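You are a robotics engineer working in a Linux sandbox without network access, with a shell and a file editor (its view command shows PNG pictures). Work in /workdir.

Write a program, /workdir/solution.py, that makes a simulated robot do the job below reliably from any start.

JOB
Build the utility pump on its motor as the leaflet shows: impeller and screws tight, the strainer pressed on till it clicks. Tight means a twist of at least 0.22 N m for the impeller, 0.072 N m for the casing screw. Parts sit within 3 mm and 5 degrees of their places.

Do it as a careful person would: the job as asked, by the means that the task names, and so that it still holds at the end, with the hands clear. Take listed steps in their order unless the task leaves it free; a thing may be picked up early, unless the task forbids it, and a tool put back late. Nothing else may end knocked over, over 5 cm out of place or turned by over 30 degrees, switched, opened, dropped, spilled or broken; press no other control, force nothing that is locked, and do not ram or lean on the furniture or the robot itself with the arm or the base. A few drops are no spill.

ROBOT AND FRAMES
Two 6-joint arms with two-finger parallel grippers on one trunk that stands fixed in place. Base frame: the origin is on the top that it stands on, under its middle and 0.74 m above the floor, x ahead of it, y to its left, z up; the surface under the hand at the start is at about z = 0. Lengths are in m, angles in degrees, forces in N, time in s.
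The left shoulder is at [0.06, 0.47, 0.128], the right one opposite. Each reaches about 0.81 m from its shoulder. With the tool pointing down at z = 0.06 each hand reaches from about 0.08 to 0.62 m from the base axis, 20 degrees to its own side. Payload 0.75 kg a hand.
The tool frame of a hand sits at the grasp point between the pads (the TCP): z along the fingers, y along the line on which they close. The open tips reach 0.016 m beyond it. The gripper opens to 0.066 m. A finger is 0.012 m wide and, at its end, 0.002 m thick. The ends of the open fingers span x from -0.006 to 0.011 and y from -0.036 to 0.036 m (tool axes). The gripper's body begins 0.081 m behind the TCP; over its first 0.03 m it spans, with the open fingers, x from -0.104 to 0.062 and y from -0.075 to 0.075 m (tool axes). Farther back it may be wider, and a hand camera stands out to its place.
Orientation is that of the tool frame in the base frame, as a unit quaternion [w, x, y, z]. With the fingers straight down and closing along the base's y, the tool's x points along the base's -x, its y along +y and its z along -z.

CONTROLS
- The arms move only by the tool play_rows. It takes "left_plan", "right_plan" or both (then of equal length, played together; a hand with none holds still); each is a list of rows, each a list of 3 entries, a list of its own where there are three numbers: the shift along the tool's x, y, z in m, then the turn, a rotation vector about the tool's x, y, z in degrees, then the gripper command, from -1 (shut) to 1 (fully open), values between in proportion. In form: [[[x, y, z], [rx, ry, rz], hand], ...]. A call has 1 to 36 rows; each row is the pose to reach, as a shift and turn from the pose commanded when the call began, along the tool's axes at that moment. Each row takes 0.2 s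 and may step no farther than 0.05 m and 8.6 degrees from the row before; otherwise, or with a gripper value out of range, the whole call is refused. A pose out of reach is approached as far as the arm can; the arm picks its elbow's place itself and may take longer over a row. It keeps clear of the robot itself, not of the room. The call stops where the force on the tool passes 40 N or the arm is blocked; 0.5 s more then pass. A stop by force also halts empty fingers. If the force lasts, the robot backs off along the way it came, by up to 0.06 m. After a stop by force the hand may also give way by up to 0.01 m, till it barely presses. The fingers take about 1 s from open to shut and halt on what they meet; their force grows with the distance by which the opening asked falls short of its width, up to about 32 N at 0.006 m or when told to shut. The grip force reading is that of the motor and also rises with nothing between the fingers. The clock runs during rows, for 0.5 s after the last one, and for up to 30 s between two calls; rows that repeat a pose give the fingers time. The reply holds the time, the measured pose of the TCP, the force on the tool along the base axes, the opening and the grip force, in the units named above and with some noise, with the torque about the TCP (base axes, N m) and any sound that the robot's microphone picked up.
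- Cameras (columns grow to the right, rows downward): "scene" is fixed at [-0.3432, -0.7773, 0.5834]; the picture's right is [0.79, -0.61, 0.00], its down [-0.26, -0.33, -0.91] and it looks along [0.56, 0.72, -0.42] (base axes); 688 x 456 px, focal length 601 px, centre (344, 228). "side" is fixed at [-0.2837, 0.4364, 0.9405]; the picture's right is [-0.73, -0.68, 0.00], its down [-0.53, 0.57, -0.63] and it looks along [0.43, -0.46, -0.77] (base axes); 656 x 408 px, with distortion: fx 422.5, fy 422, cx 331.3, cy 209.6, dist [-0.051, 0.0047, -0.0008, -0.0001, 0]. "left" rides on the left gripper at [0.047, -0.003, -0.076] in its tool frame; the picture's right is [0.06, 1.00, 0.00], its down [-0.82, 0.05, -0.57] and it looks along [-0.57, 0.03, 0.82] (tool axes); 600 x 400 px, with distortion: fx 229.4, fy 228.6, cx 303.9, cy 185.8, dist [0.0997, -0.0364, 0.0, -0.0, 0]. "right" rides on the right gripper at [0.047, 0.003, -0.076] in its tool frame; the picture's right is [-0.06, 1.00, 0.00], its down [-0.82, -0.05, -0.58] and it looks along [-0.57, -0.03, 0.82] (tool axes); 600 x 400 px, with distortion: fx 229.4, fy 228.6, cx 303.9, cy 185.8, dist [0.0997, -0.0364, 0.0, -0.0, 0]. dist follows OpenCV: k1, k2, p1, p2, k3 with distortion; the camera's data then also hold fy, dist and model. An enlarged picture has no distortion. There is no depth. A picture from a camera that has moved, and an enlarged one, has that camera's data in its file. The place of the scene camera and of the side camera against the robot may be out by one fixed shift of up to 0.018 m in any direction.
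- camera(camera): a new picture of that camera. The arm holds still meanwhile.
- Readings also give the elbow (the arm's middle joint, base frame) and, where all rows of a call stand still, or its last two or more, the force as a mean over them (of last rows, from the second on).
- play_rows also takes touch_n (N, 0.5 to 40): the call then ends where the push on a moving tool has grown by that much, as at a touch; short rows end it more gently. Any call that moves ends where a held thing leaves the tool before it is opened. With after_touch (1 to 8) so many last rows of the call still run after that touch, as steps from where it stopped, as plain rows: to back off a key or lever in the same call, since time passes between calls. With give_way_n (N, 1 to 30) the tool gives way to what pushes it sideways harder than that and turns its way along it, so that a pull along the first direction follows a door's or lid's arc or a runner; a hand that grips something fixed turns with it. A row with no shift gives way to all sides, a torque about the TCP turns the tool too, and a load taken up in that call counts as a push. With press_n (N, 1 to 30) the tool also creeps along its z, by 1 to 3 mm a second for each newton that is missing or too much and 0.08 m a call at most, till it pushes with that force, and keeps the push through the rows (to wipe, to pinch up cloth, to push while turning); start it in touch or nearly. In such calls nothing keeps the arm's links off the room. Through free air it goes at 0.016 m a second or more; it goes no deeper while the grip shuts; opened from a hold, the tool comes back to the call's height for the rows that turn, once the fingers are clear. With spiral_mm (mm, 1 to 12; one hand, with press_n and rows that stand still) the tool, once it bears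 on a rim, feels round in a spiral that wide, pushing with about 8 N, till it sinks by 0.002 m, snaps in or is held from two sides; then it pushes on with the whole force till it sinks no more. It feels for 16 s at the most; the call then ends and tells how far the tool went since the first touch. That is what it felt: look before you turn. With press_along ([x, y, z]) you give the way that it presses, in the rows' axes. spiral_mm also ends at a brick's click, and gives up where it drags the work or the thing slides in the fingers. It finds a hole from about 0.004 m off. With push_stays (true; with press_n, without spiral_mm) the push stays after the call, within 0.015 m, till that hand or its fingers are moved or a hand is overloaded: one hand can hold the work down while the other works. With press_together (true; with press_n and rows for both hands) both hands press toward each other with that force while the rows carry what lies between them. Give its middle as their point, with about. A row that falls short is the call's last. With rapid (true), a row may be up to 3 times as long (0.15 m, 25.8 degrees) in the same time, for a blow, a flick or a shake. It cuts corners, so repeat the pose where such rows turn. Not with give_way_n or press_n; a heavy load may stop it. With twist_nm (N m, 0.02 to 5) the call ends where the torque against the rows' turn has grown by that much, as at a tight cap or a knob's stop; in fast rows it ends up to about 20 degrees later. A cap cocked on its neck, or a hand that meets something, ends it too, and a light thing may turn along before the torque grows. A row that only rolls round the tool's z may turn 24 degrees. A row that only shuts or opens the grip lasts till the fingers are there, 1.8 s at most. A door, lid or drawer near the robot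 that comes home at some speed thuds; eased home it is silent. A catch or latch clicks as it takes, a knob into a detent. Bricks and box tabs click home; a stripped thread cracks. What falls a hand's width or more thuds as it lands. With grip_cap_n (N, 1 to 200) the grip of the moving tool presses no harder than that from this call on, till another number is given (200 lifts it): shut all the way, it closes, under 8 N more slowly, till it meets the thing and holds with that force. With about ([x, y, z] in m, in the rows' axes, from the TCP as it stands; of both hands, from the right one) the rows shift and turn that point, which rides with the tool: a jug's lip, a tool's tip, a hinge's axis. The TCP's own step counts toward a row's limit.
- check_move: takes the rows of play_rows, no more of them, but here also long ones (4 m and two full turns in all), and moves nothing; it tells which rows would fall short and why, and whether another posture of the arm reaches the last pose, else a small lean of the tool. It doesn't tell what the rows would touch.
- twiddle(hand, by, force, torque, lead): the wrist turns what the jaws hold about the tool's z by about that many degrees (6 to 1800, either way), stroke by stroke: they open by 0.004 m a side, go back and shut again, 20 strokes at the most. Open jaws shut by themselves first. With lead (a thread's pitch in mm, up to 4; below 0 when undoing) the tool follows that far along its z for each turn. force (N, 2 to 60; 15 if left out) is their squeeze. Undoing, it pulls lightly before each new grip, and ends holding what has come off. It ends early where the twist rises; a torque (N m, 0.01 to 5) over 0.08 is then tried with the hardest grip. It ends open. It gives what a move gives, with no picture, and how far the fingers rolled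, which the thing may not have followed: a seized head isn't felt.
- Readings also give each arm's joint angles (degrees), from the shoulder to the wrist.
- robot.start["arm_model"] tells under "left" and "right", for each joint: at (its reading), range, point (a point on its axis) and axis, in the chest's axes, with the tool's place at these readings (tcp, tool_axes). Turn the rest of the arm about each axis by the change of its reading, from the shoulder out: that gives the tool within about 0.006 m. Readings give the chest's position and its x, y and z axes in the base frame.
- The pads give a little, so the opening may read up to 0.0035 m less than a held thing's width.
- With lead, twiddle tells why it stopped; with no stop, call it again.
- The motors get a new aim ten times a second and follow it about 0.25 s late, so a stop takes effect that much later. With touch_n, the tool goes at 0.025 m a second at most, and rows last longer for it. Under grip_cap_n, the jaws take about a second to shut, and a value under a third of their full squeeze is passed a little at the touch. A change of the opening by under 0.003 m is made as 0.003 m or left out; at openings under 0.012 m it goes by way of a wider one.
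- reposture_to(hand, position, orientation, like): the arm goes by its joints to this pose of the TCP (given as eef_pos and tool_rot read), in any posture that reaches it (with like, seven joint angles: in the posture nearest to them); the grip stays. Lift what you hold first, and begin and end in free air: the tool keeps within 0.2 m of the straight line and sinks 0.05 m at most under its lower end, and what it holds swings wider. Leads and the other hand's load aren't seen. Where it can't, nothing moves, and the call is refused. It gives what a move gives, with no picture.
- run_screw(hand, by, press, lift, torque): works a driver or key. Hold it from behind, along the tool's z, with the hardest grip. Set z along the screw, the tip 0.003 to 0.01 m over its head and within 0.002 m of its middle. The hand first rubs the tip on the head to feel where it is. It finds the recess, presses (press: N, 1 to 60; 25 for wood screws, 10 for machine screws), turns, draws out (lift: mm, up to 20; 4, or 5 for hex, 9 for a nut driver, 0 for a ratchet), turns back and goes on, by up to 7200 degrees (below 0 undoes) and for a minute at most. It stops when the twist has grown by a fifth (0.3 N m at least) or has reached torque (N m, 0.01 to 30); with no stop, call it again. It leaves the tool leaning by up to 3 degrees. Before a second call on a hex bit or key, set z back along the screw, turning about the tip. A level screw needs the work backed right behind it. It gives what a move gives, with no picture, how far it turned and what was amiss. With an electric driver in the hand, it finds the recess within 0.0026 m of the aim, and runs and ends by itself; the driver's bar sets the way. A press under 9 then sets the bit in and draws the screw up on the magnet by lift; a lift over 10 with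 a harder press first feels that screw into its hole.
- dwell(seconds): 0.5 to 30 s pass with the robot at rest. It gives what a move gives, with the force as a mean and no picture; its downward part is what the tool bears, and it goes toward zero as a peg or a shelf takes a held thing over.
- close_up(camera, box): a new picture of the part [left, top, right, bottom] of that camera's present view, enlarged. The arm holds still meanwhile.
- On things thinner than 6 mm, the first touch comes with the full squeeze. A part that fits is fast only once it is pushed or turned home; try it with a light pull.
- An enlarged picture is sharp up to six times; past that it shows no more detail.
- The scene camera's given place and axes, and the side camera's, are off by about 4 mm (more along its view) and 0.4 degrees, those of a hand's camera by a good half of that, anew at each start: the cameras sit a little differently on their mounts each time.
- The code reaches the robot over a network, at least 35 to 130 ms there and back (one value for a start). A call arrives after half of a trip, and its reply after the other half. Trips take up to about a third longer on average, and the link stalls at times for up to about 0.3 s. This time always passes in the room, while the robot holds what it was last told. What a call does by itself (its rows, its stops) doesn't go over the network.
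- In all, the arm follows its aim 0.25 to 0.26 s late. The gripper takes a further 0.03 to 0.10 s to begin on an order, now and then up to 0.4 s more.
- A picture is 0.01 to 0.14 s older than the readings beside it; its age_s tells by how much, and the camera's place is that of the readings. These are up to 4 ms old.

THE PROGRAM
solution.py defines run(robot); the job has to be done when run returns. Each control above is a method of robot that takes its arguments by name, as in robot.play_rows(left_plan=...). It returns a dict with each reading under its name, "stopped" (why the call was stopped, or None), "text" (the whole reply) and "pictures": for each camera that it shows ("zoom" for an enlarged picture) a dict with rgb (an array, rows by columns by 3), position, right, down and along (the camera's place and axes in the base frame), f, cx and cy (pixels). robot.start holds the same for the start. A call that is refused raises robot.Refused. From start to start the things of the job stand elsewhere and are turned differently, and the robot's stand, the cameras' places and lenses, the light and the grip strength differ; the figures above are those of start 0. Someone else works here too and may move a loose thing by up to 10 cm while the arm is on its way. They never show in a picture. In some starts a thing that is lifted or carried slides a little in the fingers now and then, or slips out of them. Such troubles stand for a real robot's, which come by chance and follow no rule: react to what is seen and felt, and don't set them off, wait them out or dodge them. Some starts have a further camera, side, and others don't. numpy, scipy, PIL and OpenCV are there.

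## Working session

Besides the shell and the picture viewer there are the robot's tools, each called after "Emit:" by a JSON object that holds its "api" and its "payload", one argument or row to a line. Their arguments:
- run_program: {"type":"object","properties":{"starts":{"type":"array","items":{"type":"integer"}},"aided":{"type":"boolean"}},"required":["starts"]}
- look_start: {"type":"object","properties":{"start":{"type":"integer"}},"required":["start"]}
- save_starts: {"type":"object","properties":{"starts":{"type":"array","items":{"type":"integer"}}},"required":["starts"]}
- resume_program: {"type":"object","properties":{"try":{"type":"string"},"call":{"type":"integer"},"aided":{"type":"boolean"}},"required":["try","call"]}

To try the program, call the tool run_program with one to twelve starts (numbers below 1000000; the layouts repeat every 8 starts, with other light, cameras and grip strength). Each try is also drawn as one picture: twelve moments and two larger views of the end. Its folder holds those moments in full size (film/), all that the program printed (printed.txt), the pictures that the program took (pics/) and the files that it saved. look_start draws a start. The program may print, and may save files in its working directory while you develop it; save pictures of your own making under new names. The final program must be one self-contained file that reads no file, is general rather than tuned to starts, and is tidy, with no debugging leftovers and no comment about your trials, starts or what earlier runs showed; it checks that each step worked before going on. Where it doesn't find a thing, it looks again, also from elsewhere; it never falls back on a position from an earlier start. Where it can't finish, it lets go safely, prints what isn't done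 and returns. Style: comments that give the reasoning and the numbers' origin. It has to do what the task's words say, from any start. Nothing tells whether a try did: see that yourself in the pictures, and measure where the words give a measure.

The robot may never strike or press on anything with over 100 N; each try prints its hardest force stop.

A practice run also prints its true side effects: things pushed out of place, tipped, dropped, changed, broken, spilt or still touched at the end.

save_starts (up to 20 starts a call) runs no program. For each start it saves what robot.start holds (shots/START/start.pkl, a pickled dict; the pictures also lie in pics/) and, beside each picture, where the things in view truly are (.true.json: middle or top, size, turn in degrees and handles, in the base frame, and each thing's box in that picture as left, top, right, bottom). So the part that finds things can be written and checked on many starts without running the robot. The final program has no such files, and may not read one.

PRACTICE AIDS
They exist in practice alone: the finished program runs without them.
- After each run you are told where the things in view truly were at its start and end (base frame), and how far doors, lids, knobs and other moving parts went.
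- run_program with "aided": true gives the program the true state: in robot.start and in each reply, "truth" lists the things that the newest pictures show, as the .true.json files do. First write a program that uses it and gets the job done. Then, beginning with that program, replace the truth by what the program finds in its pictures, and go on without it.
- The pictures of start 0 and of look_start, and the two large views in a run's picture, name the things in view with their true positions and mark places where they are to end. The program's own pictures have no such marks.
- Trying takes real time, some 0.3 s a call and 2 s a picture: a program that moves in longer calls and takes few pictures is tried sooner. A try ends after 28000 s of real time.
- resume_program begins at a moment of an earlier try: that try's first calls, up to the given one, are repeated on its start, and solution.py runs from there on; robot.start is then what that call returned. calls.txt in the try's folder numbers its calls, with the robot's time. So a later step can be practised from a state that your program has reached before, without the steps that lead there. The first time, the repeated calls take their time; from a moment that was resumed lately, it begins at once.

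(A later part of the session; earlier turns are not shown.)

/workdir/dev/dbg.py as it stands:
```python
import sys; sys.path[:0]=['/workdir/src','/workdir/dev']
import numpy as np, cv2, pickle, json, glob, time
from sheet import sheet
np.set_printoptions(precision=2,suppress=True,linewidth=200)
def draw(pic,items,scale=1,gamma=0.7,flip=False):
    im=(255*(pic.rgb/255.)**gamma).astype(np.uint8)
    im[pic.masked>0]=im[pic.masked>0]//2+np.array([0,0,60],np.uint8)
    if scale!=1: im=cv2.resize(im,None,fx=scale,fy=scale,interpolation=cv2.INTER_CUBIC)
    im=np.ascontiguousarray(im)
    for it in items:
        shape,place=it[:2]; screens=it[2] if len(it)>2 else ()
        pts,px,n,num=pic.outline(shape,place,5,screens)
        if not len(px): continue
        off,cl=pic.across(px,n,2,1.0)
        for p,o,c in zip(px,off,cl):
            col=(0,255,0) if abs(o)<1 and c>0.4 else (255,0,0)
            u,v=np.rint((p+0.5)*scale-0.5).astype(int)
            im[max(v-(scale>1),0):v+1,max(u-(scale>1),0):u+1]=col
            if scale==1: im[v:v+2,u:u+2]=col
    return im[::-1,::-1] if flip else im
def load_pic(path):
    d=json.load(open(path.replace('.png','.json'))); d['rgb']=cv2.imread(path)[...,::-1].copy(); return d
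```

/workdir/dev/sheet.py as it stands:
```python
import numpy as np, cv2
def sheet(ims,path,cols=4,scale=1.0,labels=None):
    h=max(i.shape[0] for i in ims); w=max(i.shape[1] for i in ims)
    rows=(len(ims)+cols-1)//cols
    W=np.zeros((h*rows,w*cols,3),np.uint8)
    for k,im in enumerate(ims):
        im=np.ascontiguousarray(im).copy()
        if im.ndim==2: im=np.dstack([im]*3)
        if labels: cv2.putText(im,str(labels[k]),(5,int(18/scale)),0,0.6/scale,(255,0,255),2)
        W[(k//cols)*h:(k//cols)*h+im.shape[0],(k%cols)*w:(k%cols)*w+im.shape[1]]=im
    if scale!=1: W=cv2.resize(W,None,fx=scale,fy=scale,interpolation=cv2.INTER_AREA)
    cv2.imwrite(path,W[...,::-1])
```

View /workdir/v/a.png

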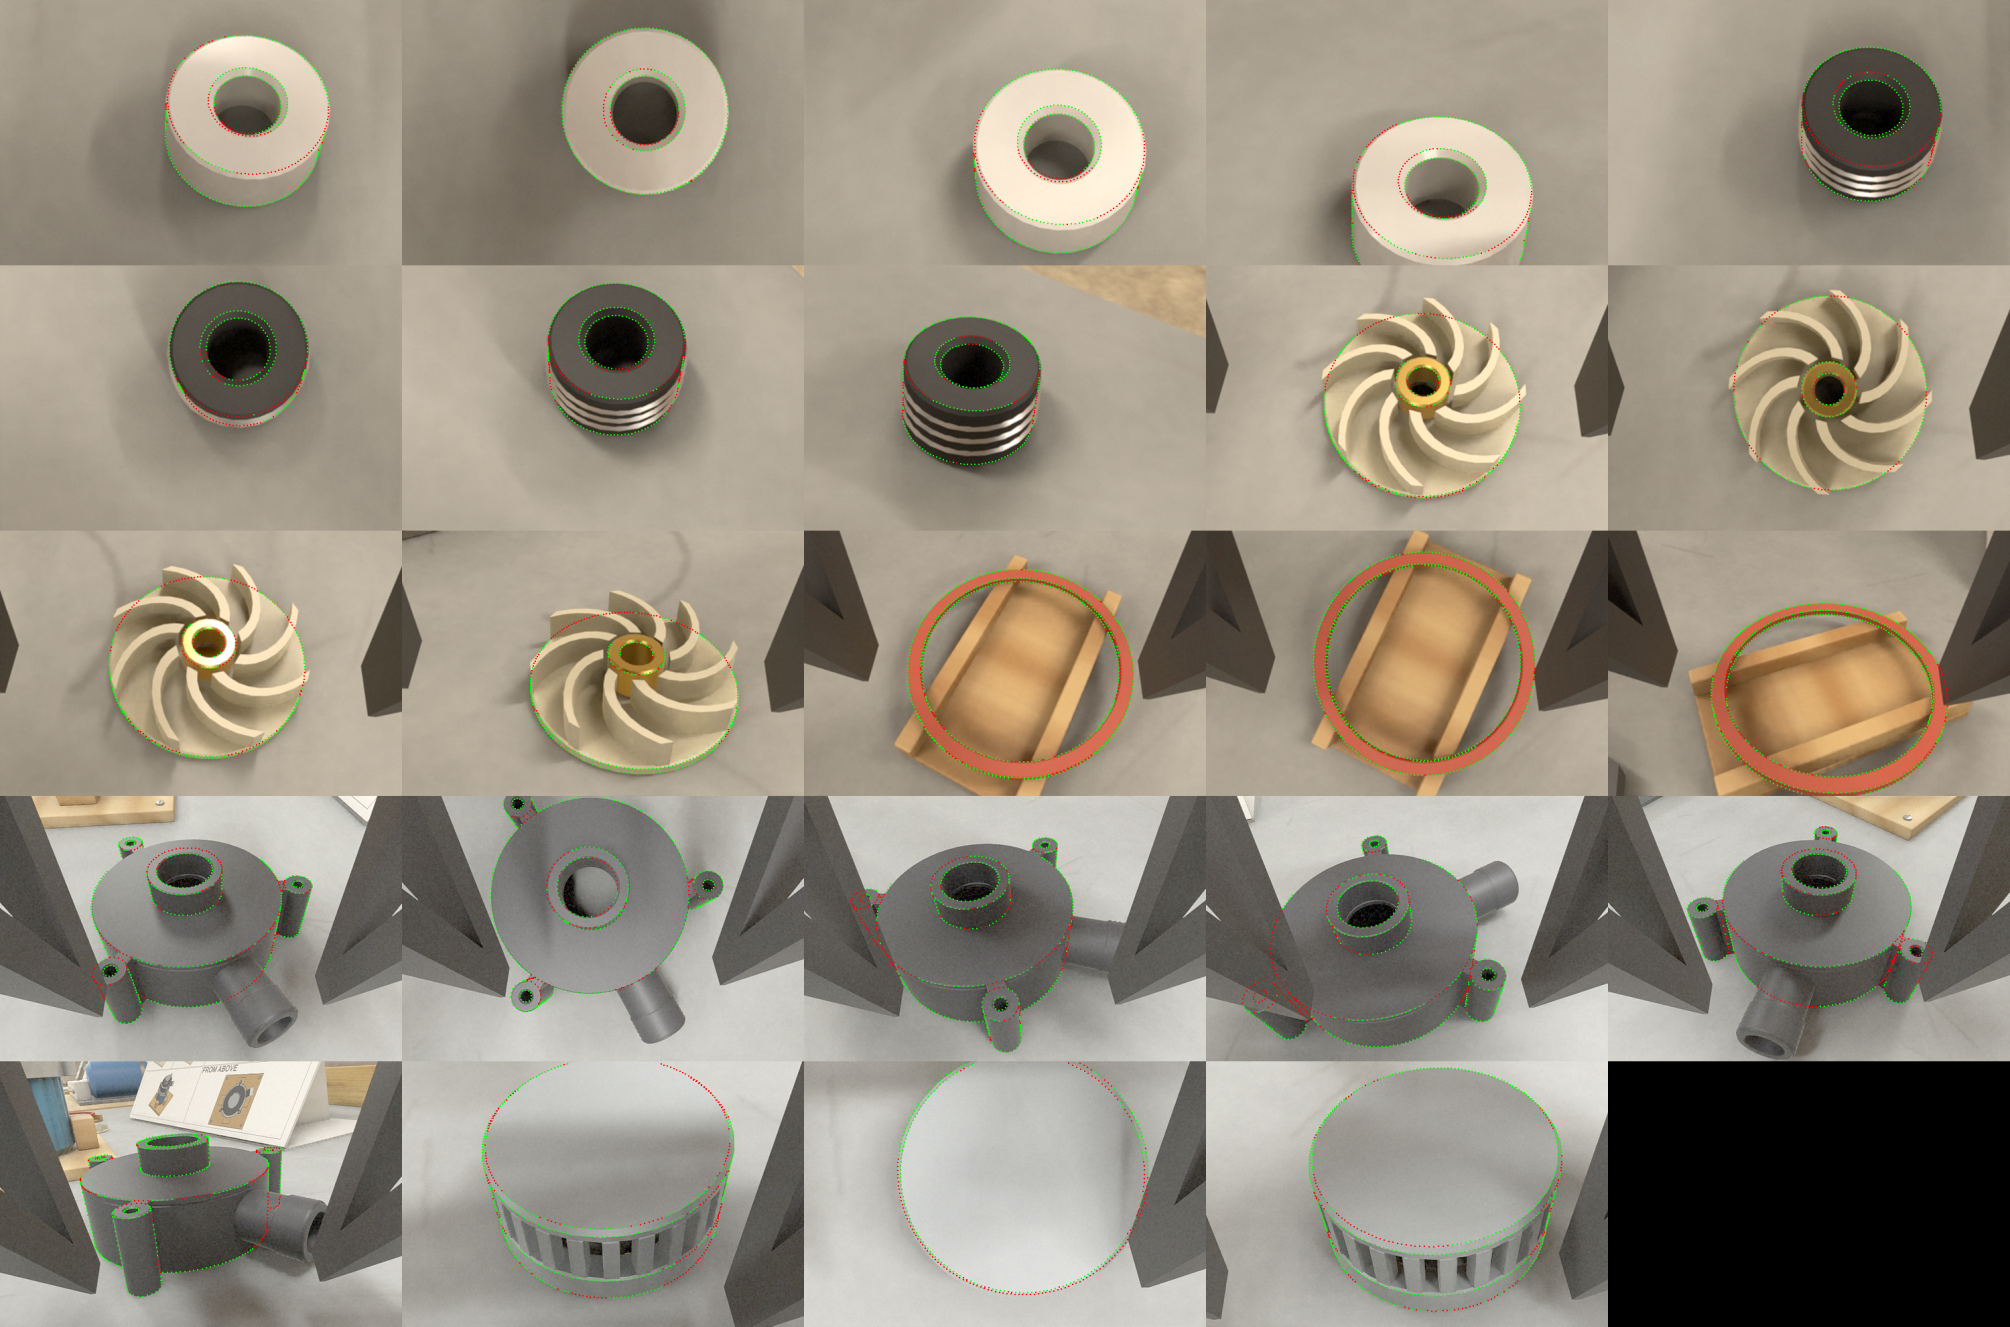

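```bash
cd /workdir
cd dev; python3 -c "
from dbg import *
import x1
cl,cr,D=pickle.load(open('../runs/009_start7/D.pkl','rb'))
I=[0,2,4,1,3,5,35,39,41]
sheet([(255*(D[i]['zoom']['rgb']/255.)**0.45).astype(np.uint8) for i in I],'../v/a.png',3,1.0,I)
for i in I: print(i,{k:D[i]['zoom'][k] for k in ('f','cx','cy')})
"
```

```text
0 {'f': 232.7, 'cx': 305.4, 'cy': 181.5}
2 {'f': 232.7, 'cx': 305.4, 'cy': 181.5}
4 {'f': 232.7, 'cx': 305.4, 'cy': 181.5}
1 {'f': 626.3, 'cx': 310.0, 'cy': 231.9}
3 {'f': 626.3, 'cx': 310.0, 'cy': 231.9}
5 {'f': 626.3, 'cx': 310.0, 'cy': 231.9}
35 {'f': 626.3, 'cx': 310.0, 'cy': 231.9}
39 {'f': 626.3, 'cx': 310.0, 'cy': 231.9}
41 {'f': 626.3, 'cx': 310.0, 'cy': 231.9}
```

View /workdir/v/a.png

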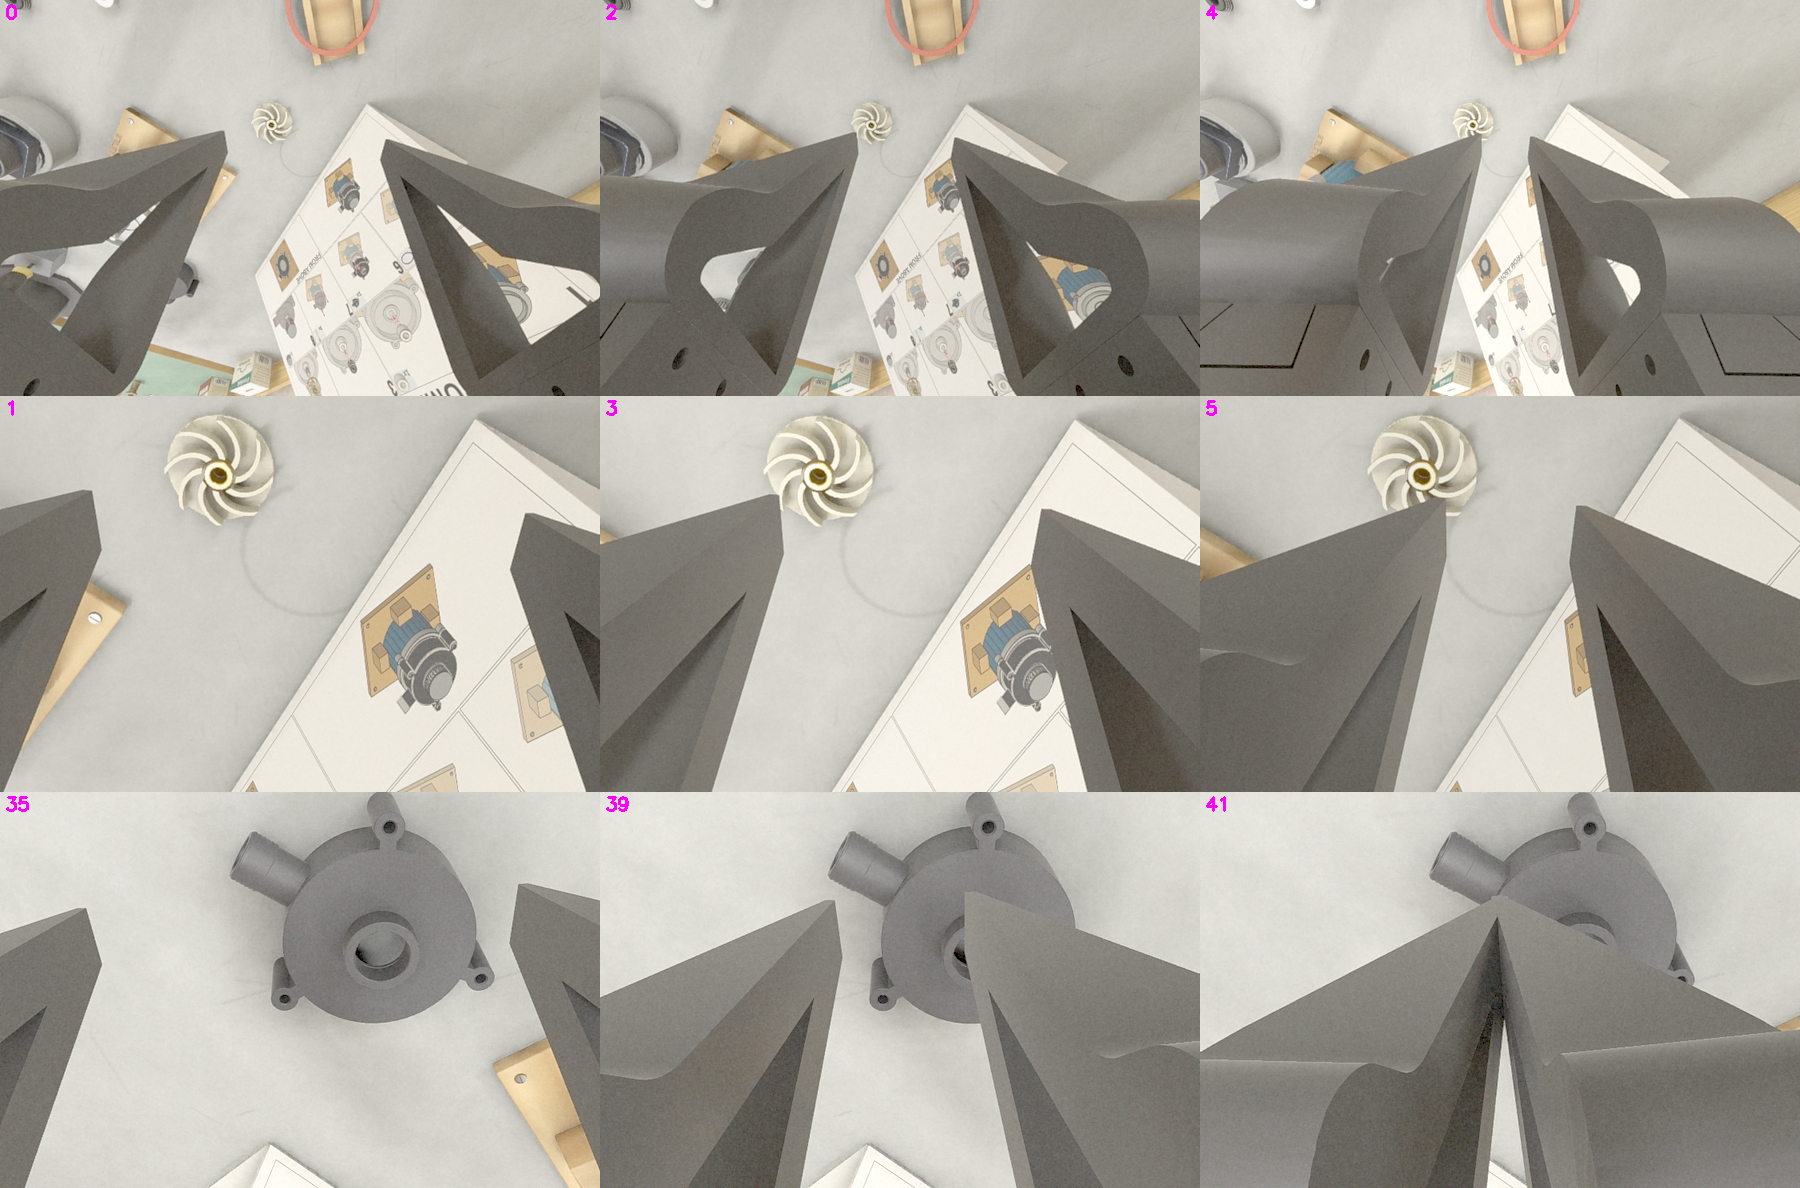

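```bash
cd /workdir; ls -la . src dev runs v | head -150
```

```text
.:
total 44
drwxr-xr-x  9 agent agent 4096 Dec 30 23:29 .
drwxr-xr-x 22 root  root  4096 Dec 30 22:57 ..
drwxr-xr-x  3 agent agent 4096 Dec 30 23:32 dev
drwxr-xr-x  2 agent agent 4096 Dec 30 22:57 pics
drwxr-xr-x 11 agent agent 4096 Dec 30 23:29 runs
drwxr-xr-x 18 agent agent 4096 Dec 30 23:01 shots
-rw-r--r--  1 agent agent 2172 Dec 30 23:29 solution.py
drwxr-xr-x  3 agent agent 4096 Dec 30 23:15 src
drwxr-xr-x  3 agent agent 4096 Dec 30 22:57 start0
drwxr-xr-x  2 agent agent 4096 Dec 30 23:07 v

dev:
total 180
drwxr-xr-x 3 agent agent   4096 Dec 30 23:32 .
drwxr-xr-x 9 agent agent   4096 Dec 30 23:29 ..
drwxr-xr-x 2 agent agent   4096 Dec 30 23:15 __pycache__
-rw-r--r-- 1 agent agent 108269 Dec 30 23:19 cal6.pkl
-rw-r--r-- 1 agent agent   6278 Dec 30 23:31 cams10.pkl
-rw-r--r-- 1 agent agent   1127 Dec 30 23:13 dbg.py
-rw-r--r-- 1 agent agent   5402 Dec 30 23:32 geo.py
-rw-r--r-- 1 agent agent   2871 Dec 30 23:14 mot_places.pkl
-rw-r--r-- 1 agent agent    633 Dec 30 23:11 sheet.py
-rw-r--r-- 1 agent agent    742 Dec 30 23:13 t1.py
-rw-r--r-- 1 agent agent   1380 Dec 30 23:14 t2.py
-rw-r--r-- 1 agent agent   1098 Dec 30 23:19 t3.py
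-rw-r--r-- 1 agent agent   1797 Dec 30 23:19 t4.py
-rw-r--r-- 1 agent agent   1790 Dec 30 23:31 t5.py
-rw-r--r-- 1 agent agent   2004 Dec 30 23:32 t6.py
-rw-r--r-- 1 agent agent   2488 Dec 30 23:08 x0.py
-rw-r--r-- 1 agent agent   3302 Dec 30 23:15 x1.py

runs:
total 44
drwxr-xr-x 11 agent agent 4096 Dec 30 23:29 .
drwxr-xr-x  9 agent agent 4096 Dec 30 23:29 ..
drwxr-xr-x  3 agent agent 4096 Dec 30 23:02 002_start1
drwxr-xr-x  4 agent agent 4096 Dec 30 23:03 003_start7
drwxr-xr-x  4 agent agent 4096 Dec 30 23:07 004_start7
drwxr-xr-x  4 agent agent 4096 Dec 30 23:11 005_start7
drwxr-xr-x  4 agent agent 4096 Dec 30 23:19 006_start7
drwxr-xr-x  4 agent agent 4096 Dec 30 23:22 007_start7
drwxr-xr-x  4 agent agent 4096 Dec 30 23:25 008_start7
drwxr-xr-x  4 agent agent 4096 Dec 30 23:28 009_start7
drwxr-xr-x  4 agent agent 4096 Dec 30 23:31 010_start15

src:
total 28
drwxr-xr-x 3 agent agent  4096 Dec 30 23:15 .
drwxr-xr-x 9 agent agent  4096 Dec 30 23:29 ..
drwxr-xr-x 2 agent agent  4096 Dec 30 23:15 __pycache__
-rw-r--r-- 1 agent agent  2186 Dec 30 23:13 a_geom.py
-rw-r--r-- 1 agent agent 11765 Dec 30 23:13 b_vision.py

v:
total 18072
drwxr-xr-x 2 agent agent    4096 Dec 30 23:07 .
drwxr-xr-x 9 agent agent    4096 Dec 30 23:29 ..
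-rw-r--r-- 1 agent agent 3030870 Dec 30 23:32 a.png
-rw-r--r-- 1 agent agent 3904327 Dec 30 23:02 scene8.png
-rw-r--r-- 1 agent agent 3289151 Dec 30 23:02 side8.png
-rw-r--r-- 1 agent agent 4518471 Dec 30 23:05 z0.png
-rw-r--r-- 1 agent agent 3740502 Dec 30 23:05 z1.png
```

```bash
cd /workdir; cat src/a_geom.py src/b_vision.py
```

```text
import cv2
import numpy as np
from scipy.spatial.transform import Rotation

MM = 0.001
UP = np.array([0.0, 0.0, 1.0])


# ---------------------------------------------------------------------------------------
# Poses are 4 x 4 matrices, lengths are in m and angles in degrees unless said otherwise.
# ---------------------------------------------------------------------------------------

def pose(rotation=None, position=(0, 0, 0)):
    result = np.eye(4)
    if rotation is not None:
        result[:3, :3] = rotation
    result[:3, 3] = position
    return result


def shift(x=0.0, y=0.0, z=0.0):
    return pose(None, (x, y, z))


def spin(vector):
    """The rotation matrix of a rotation vector in radians."""
    return cv2.Rodrigues(np.asarray(vector, float))[0]


def spin_vector(rotation):
    return Rotation.from_matrix(rotation).as_rotvec()


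def turn_z(degrees):
    return pose(spin(UP * np.radians(degrees)))


def inverse(frame):
    return pose(frame[:3, :3].T, -frame[:3, :3].T @ frame[:3, 3])


def carry(frame, points):
    return np.asarray(points) @ frame[:3, :3].T + frame[:3, 3]


def nudge(frame, step):
    """The frame shifted by step[:3] and turned by step[3:] (radians), in its own axes."""
    return frame @ pose(spin(step[3:]), step[:3])


def gap(frame, other):
    """The step with which nudge() takes frame to other."""
    between = inverse(frame) @ other
    return np.r_[between[:3, 3], spin_vector(between[:3, :3])]


def unit(vector):
    return vector / np.linalg.norm(vector, axis=-1, keepdims=True)


def wrap(degrees, period=360.0):
    return (degrees + period / 2) % period - period / 2


def bearing(vector):
    return float(np.degrees(np.arctan2(vector[1], vector[0])))


def angle_between(a, b):
    return float(np.degrees(np.arctan2(np.linalg.norm(np.cross(a, b)), np.dot(a, b))))


def swing(a, b):
    """The smallest rotation that takes direction a to direction b."""
    axis = np.cross(a, b)
    return spin(axis / max(np.linalg.norm(axis), 1e-12) * np.radians(angle_between(a, b)))


def polar(radius, degrees, z=0.0):
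    angle = np.radians(degrees)
    return np.array([radius * np.cos(angle), radius * np.sin(angle), z])
from a_geom import *  # BUILD-DROP


# ---------------------------------------------------------------------------------------
# Seeing: the outline of a part of known shape is laid over the edges in a picture.
# Edges, unlike colours, stay where they are when the light changes.
# ---------------------------------------------------------------------------------------

class Shape:
    """What a part looks like, in mm in its own frame (z up its axis).

    tubes   (x, y, inner radius, outer radius, bottom, top): solids that hide edges
    boxes   (x0, x1, y0, y1, z0, z1): likewise
    circles (x, y, z, radius) and lines (from, to): edges that show
    sides   (x, y, radius, bottom, top): round walls, whose outline moves with the eye
    """

    def __init__(self, tubes=(), boxes=(), circles=(), lines=(), sides=()):
        self.tubes = np.reshape(tubes, (-1, 6)) * MM
        self.boxes = np.reshape(boxes, (-1, 3, 2)) * MM
        self.circles = np.reshape(circles, (-1, 4)) * MM
        self.lines = np.reshape(lines, (-1, 2, 3)) * MM
        self.sides = np.reshape(sides, (-1, 5)) * MM

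    def __add__(self, other):
        both = Shape()
        for name, rows in vars(self).items():
            setattr(both, name, np.concatenate([rows, getattr(other, name)]))
        return both

    def hides(self, points, eye):
        """Which points are hidden from the eye. Solids shrink by 0.15 mm, or each would
        hide its own edges."""
        slack = 0.15 * MM
        ray = eye - points
        ray[np.abs(ray) < 1e-9] = 1e-9
        hidden = np.zeros(len(points), bool)
        flat = np.sum(ray[:, :2] ** 2, 1)
        for x, y, inner, outer, bottom, top in self.tubes:
            ends = (np.array([[bottom + slack], [top - slack]]) - points[:, 2]) / ray[:, 2]
            first, last = np.maximum(ends.min(0), 0), np.minimum(ends.max(0), 1)
            start = points[:, :2] - (x, y)
            nearest = np.clip(-np.sum(start * ray[:, :2], 1) / flat, first, last)
            out = [np.hypot(*(start + t[:, None] * ray[:, :2]).T) for t in (first, last, nearest)]
            hidden |= ((first < last) & (out[2] < outer - slack)
                       & (np.maximum(out[0], out[1]) > inner + slack))
        for box in self.boxes:
            ends = ((box + (slack, -slack))[None] - points[:, :, None]) / ray[:, :, None]
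            hidden |= np.maximum(ends.min(2).max(1), 0) < np.minimum(ends.max(2).min(1), 1)
        return hidden

    def edges(self, eye, spacing):
        """Points on the edges that the eye sees, with their directions and edge numbers."""
        points, ways = [], []
        for x, y, z, radius in self.circles:
            angle = np.linspace(0, 2 * np.pi, max(12, int(2 * np.pi * radius / spacing)), False)
            cos, sin = np.cos(angle), np.sin(angle)
            points.append(np.c_[x + radius * cos, y + radius * sin, z + 0 * cos])
            ways.append(np.c_[-sin, cos, 0 * cos])
        lines = list(self.lines)
        for x, y, radius, bottom, top in self.sides:
            toward = eye[:2] - (x, y)
            half = np.degrees(np.arccos(min(1, radius / max(np.linalg.norm(toward), 1e-9))))
            for side in (-half, half):
                foot = polar(radius, bearing(toward) + side) + (x, y, 0)
                lines.append((foot + bottom * UP, foot + top * UP))
        for start, end in lines:
            count = max(1, int(np.linalg.norm(end - start) / spacing))
            points.append(start + np.outer((np.arange(count) + 0.5) / count, end - start))
            ways.append(np.tile(unit(end - start), (count, 1)))
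        numbers = np.concatenate([np.full(len(p), i) for i, p in enumerate(points)])
        points, ways = np.concatenate(points), np.concatenate(ways)
        seen = ~self.hides(points, eye)
        return points[seen], ways[seen], numbers[seen]


class Picture:
    """An undistorted picture. `frame` is the camera's pose (x right, y down, z ahead)."""

    def __init__(self, data):
        self.rgb = np.asarray(data["rgb"])
        self.f, self.centre = data["f"], np.array([data["cx"], data["cy"]]) - 0.5
        axes = np.column_stack([data["right"], data["down"], data["along"]])
        self.frame = pose(Rotation.from_matrix(axes).as_matrix(), data["position"])
        self.size = np.array(self.rgb.shape[1::-1])
        self.masked = np.zeros(self.rgb.shape[:2], np.uint8)
        # On a log scale an edge between two blacks counts like one between two whites.
        self.tone = np.log(self.rgb.astype(np.float32) + 20)
        self._slopes = {}

    def pixel(self, points):
        """Where points given in the camera's frame show."""
        return self.centre + self.f * points[..., :2] / np.maximum(points[..., 2:], 1e-6)

    def ray(self, pixels):
        flat = (np.asarray(pixels, float) - self.centre) / self.f
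        return np.concatenate([flat, np.ones_like(flat[..., :1])], -1)

    def shows(self, pixels, border=3):
        inside = np.all((pixels > border) & (pixels < self.size - 1 - border), -1)
        column, row = np.clip(np.rint(pixels), 0, self.size - 1).astype(int).T
        return inside & (self.masked[row, column] == 0)

    def slopes(self, blur):
        """The tone's gradients along columns and rows, and the level that grain gives them."""
        if blur not in self._slopes:
            soft = cv2.GaussianBlur(self.tone, (0, 0), blur)
            along = [cv2.Scharr(soft, -1, *way, scale=1 / 32) for way in ((1, 0), (0, 1))]
            grain = np.sqrt(np.median(np.mean(along[0][::3, ::3] ** 2 + along[1][::3, ::3] ** 2, -1)))
            self._slopes[blur] = (*along, float(grain) + 0.001 / blur)
        return self._slopes[blur]

    def edge_field(self, blur):
        """Per pixel, an edge's direction as a doubled angle, of length 1 where it is clear."""
        dx, dy, grain = self.slopes(blur)
        xx, yy, xy = np.mean(dx * dx, -1), np.mean(dy * dy, -1), np.mean(dx * dy, -1)
        field = np.dstack([xx - yy, 2 * xy]) / (xx + yy + (3 * grain) ** 2)[..., None]
        field[self.masked > 0] = 0
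        return field

    def outline(self, shape, place, step, screens=()):
        """The edges of a shape at `place` (in the camera's frame), `step` pixels apart, but
        for those behind screens, which are (shape, place) pairs."""
        points, ways, numbers = shape.edges(inverse(place)[:3, 3],
                                            step * np.linalg.norm(place[:3, 3]) / self.f)
        here = carry(place, points)
        pixels = self.pixel(here)
        along = self.pixel(here + 1e-5 * ways @ place[:3, :3].T) - pixels
        keep = (here[:, 2] > 0.02) & self.shows(pixels) & (np.linalg.norm(along, axis=1) > 1e-9)
        for screen, at in screens:
            keep &= ~screen.hides(carry(inverse(at), here), inverse(at)[:3, 3])
        normals = unit(along[keep])[:, ::-1] * (1, -1)
        return points[keep], pixels[keep], normals, numbers[keep]

    def across(self, pixels, normals, reach, blur):
        """For each outline point, how far along its normal the likeliest edge lies, and
        how clear that is (0 to 1)."""
        dx, dy, grain = self.slopes(blur)
        steps = np.arange(-np.ceil(reach) - 1, np.ceil(reach) + 1.1, 0.5, dtype=np.float32)
        grid = (pixels[:, None] + steps[:, None] * normals[:, None]).astype(np.float32)
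        gx, gy = (cv2.remap(d, grid[..., 0], grid[..., 1], cv2.INTER_CUBIC) for d in (dx, dy))
        nx, ny = normals[:, 0, None, None], normals[:, 1, None, None]
        power = np.mean((gx * nx + gy * ny) ** 2, -1)
        skew = np.mean((gx * ny - gy * nx) ** 2, -1)
        clear = (power / (power + 6 * skew + (3 * grain) ** 2))[:, 1:-1]
        before, at, after = (np.sqrt(power[:, i:len(steps) - 2 + i]) for i in range(3))
        merit = ((at >= before) & (at > after)) * clear * at ** 0.3
        best = np.argmax(merit * np.exp(-(steps[1:-1] / reach) ** 2), 1)
        pick = np.arange(len(pixels)), best
        bend = np.maximum(2 * at[pick] - before[pick] - after[pick], 1e-9)
        offsets = steps[1:-1][best] + np.clip(0.25 * (after[pick] - before[pick]) / bend, -0.5, 0.5)
        return offsets, clear[pick] * (merit[pick] > 0)


class Fit:
    """A shape's place, the share of its outline that lies on edges, and how many points."""

    def __init__(self, place, score, count, weight=None):
        self.place, self.score, self.count, self.weight = place, score, count, weight


def fit(picture, shape, place, spread, reaches=(6, 4, 3, 2, 1.5, 1.5), screens=(), expected=None):
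    """Draws a shape's outline onto the nearest edges by Gauss-Newton steps.

    spread: how far the shape may be from the expected place, along and about its own axes
    (m, degrees); it holds what the picture leaves open, such as a ring's turn.
    """
    expected = place if expected is None else expected
    stiffness = np.diag(1 / np.r_[spread[:3], np.radians(spread[3:])] ** 2)
    score, count, weight = 0.0, 0, stiffness
    for reach in reaches:
        points, pixels, normals, _ = picture.outline(shape, place, 3, screens)
        count = len(points)
        if count < 8:
            return Fit(place, 0.0, count, stiffness)
        offsets, clear = picture.across(pixels, normals, reach, 1.0 if reach < 5 else 1.6)
        targets = np.sum(pixels * normals, 1) + offsets
        for _ in range(3):
            here = carry(place, points)
            misses = targets - np.sum(picture.pixel(here) * normals, 1)
            push = np.c_[normals, -np.sum(normals * here[:, :2], 1) / here[:, 2]]
            push = push * (picture.f / here[:, 2:]) @ place[:3, :3]
            rows = np.c_[push, np.cross(points, push)]
            # Neighbouring points err together, so each counts as good to 1.5 px only.
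            trust = clear * np.maximum(0, 1 - (misses / reach) ** 2) ** 2 / max(1.5, reach / 2) ** 2
            weight = rows.T @ (rows * trust[:, None]) + stiffness
            pull = rows.T @ (trust * misses) + stiffness @ gap(place, expected)
            place = nudge(place, np.linalg.solve(weight, pull))
        score = float(np.mean(clear * np.exp(-(misses / 1.0) ** 2)))
    return Fit(place, score, count, weight)


def slide_search(picture, shape, guesses, reach, screens=(), keep=4, blur=1.6):
    """Slides the outline of each guessed place over the picture by up to `reach` (m) and
    gives the places where most of it lies along edges, the best first."""
    depth = np.linalg.norm(guesses[0][:3, 3])
    span = int(min(reach * picture.f / depth, picture.size[0]) / 2) + 1
    field = cv2.GaussianBlur(picture.edge_field(blur), (0, 0), 1.2)[::2, ::2]
    field = np.pad(field, ((span, span), (span, span), (0, 0)))
    found = []
    for place in guesses:
        _, pixels, normals, _ = picture.outline(shape, place, 3, screens)
        if len(pixels) < 8:
            continue
        cells = np.rint(pixels / 2).astype(int)
        low, high = cells.min(0), cells.max(0) + 1
        stencil = np.zeros((*(high - low)[::-1], 2), np.float32)
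        np.add.at(stencil, tuple((cells - low).T[::-1]),
                  np.c_[normals[:, 0] ** 2 - normals[:, 1] ** 2, 2 * normals.prod(1)])
        window = field[low[1]:high[1] + 2 * span, low[0]:high[0] + 2 * span]
        match = cv2.matchTemplate(window, stencil, cv2.TM_CCORR) / (len(pixels) + 10)
        middle = pixels.mean(0)
        for _ in range(2):
            _, value, _, (column, row) = cv2.minMaxLoc(match)
            moved = middle + 2 * (np.array([column, row]) - span)
            found.append((value, pose(swing(picture.ray(middle), picture.ray(moved))) @ place))
            cv2.circle(match, (column, row), 3, -1.0, -1)
    found.sort(key=lambda entry: -entry[0])
    return [place for _, place in found[:keep]]
```

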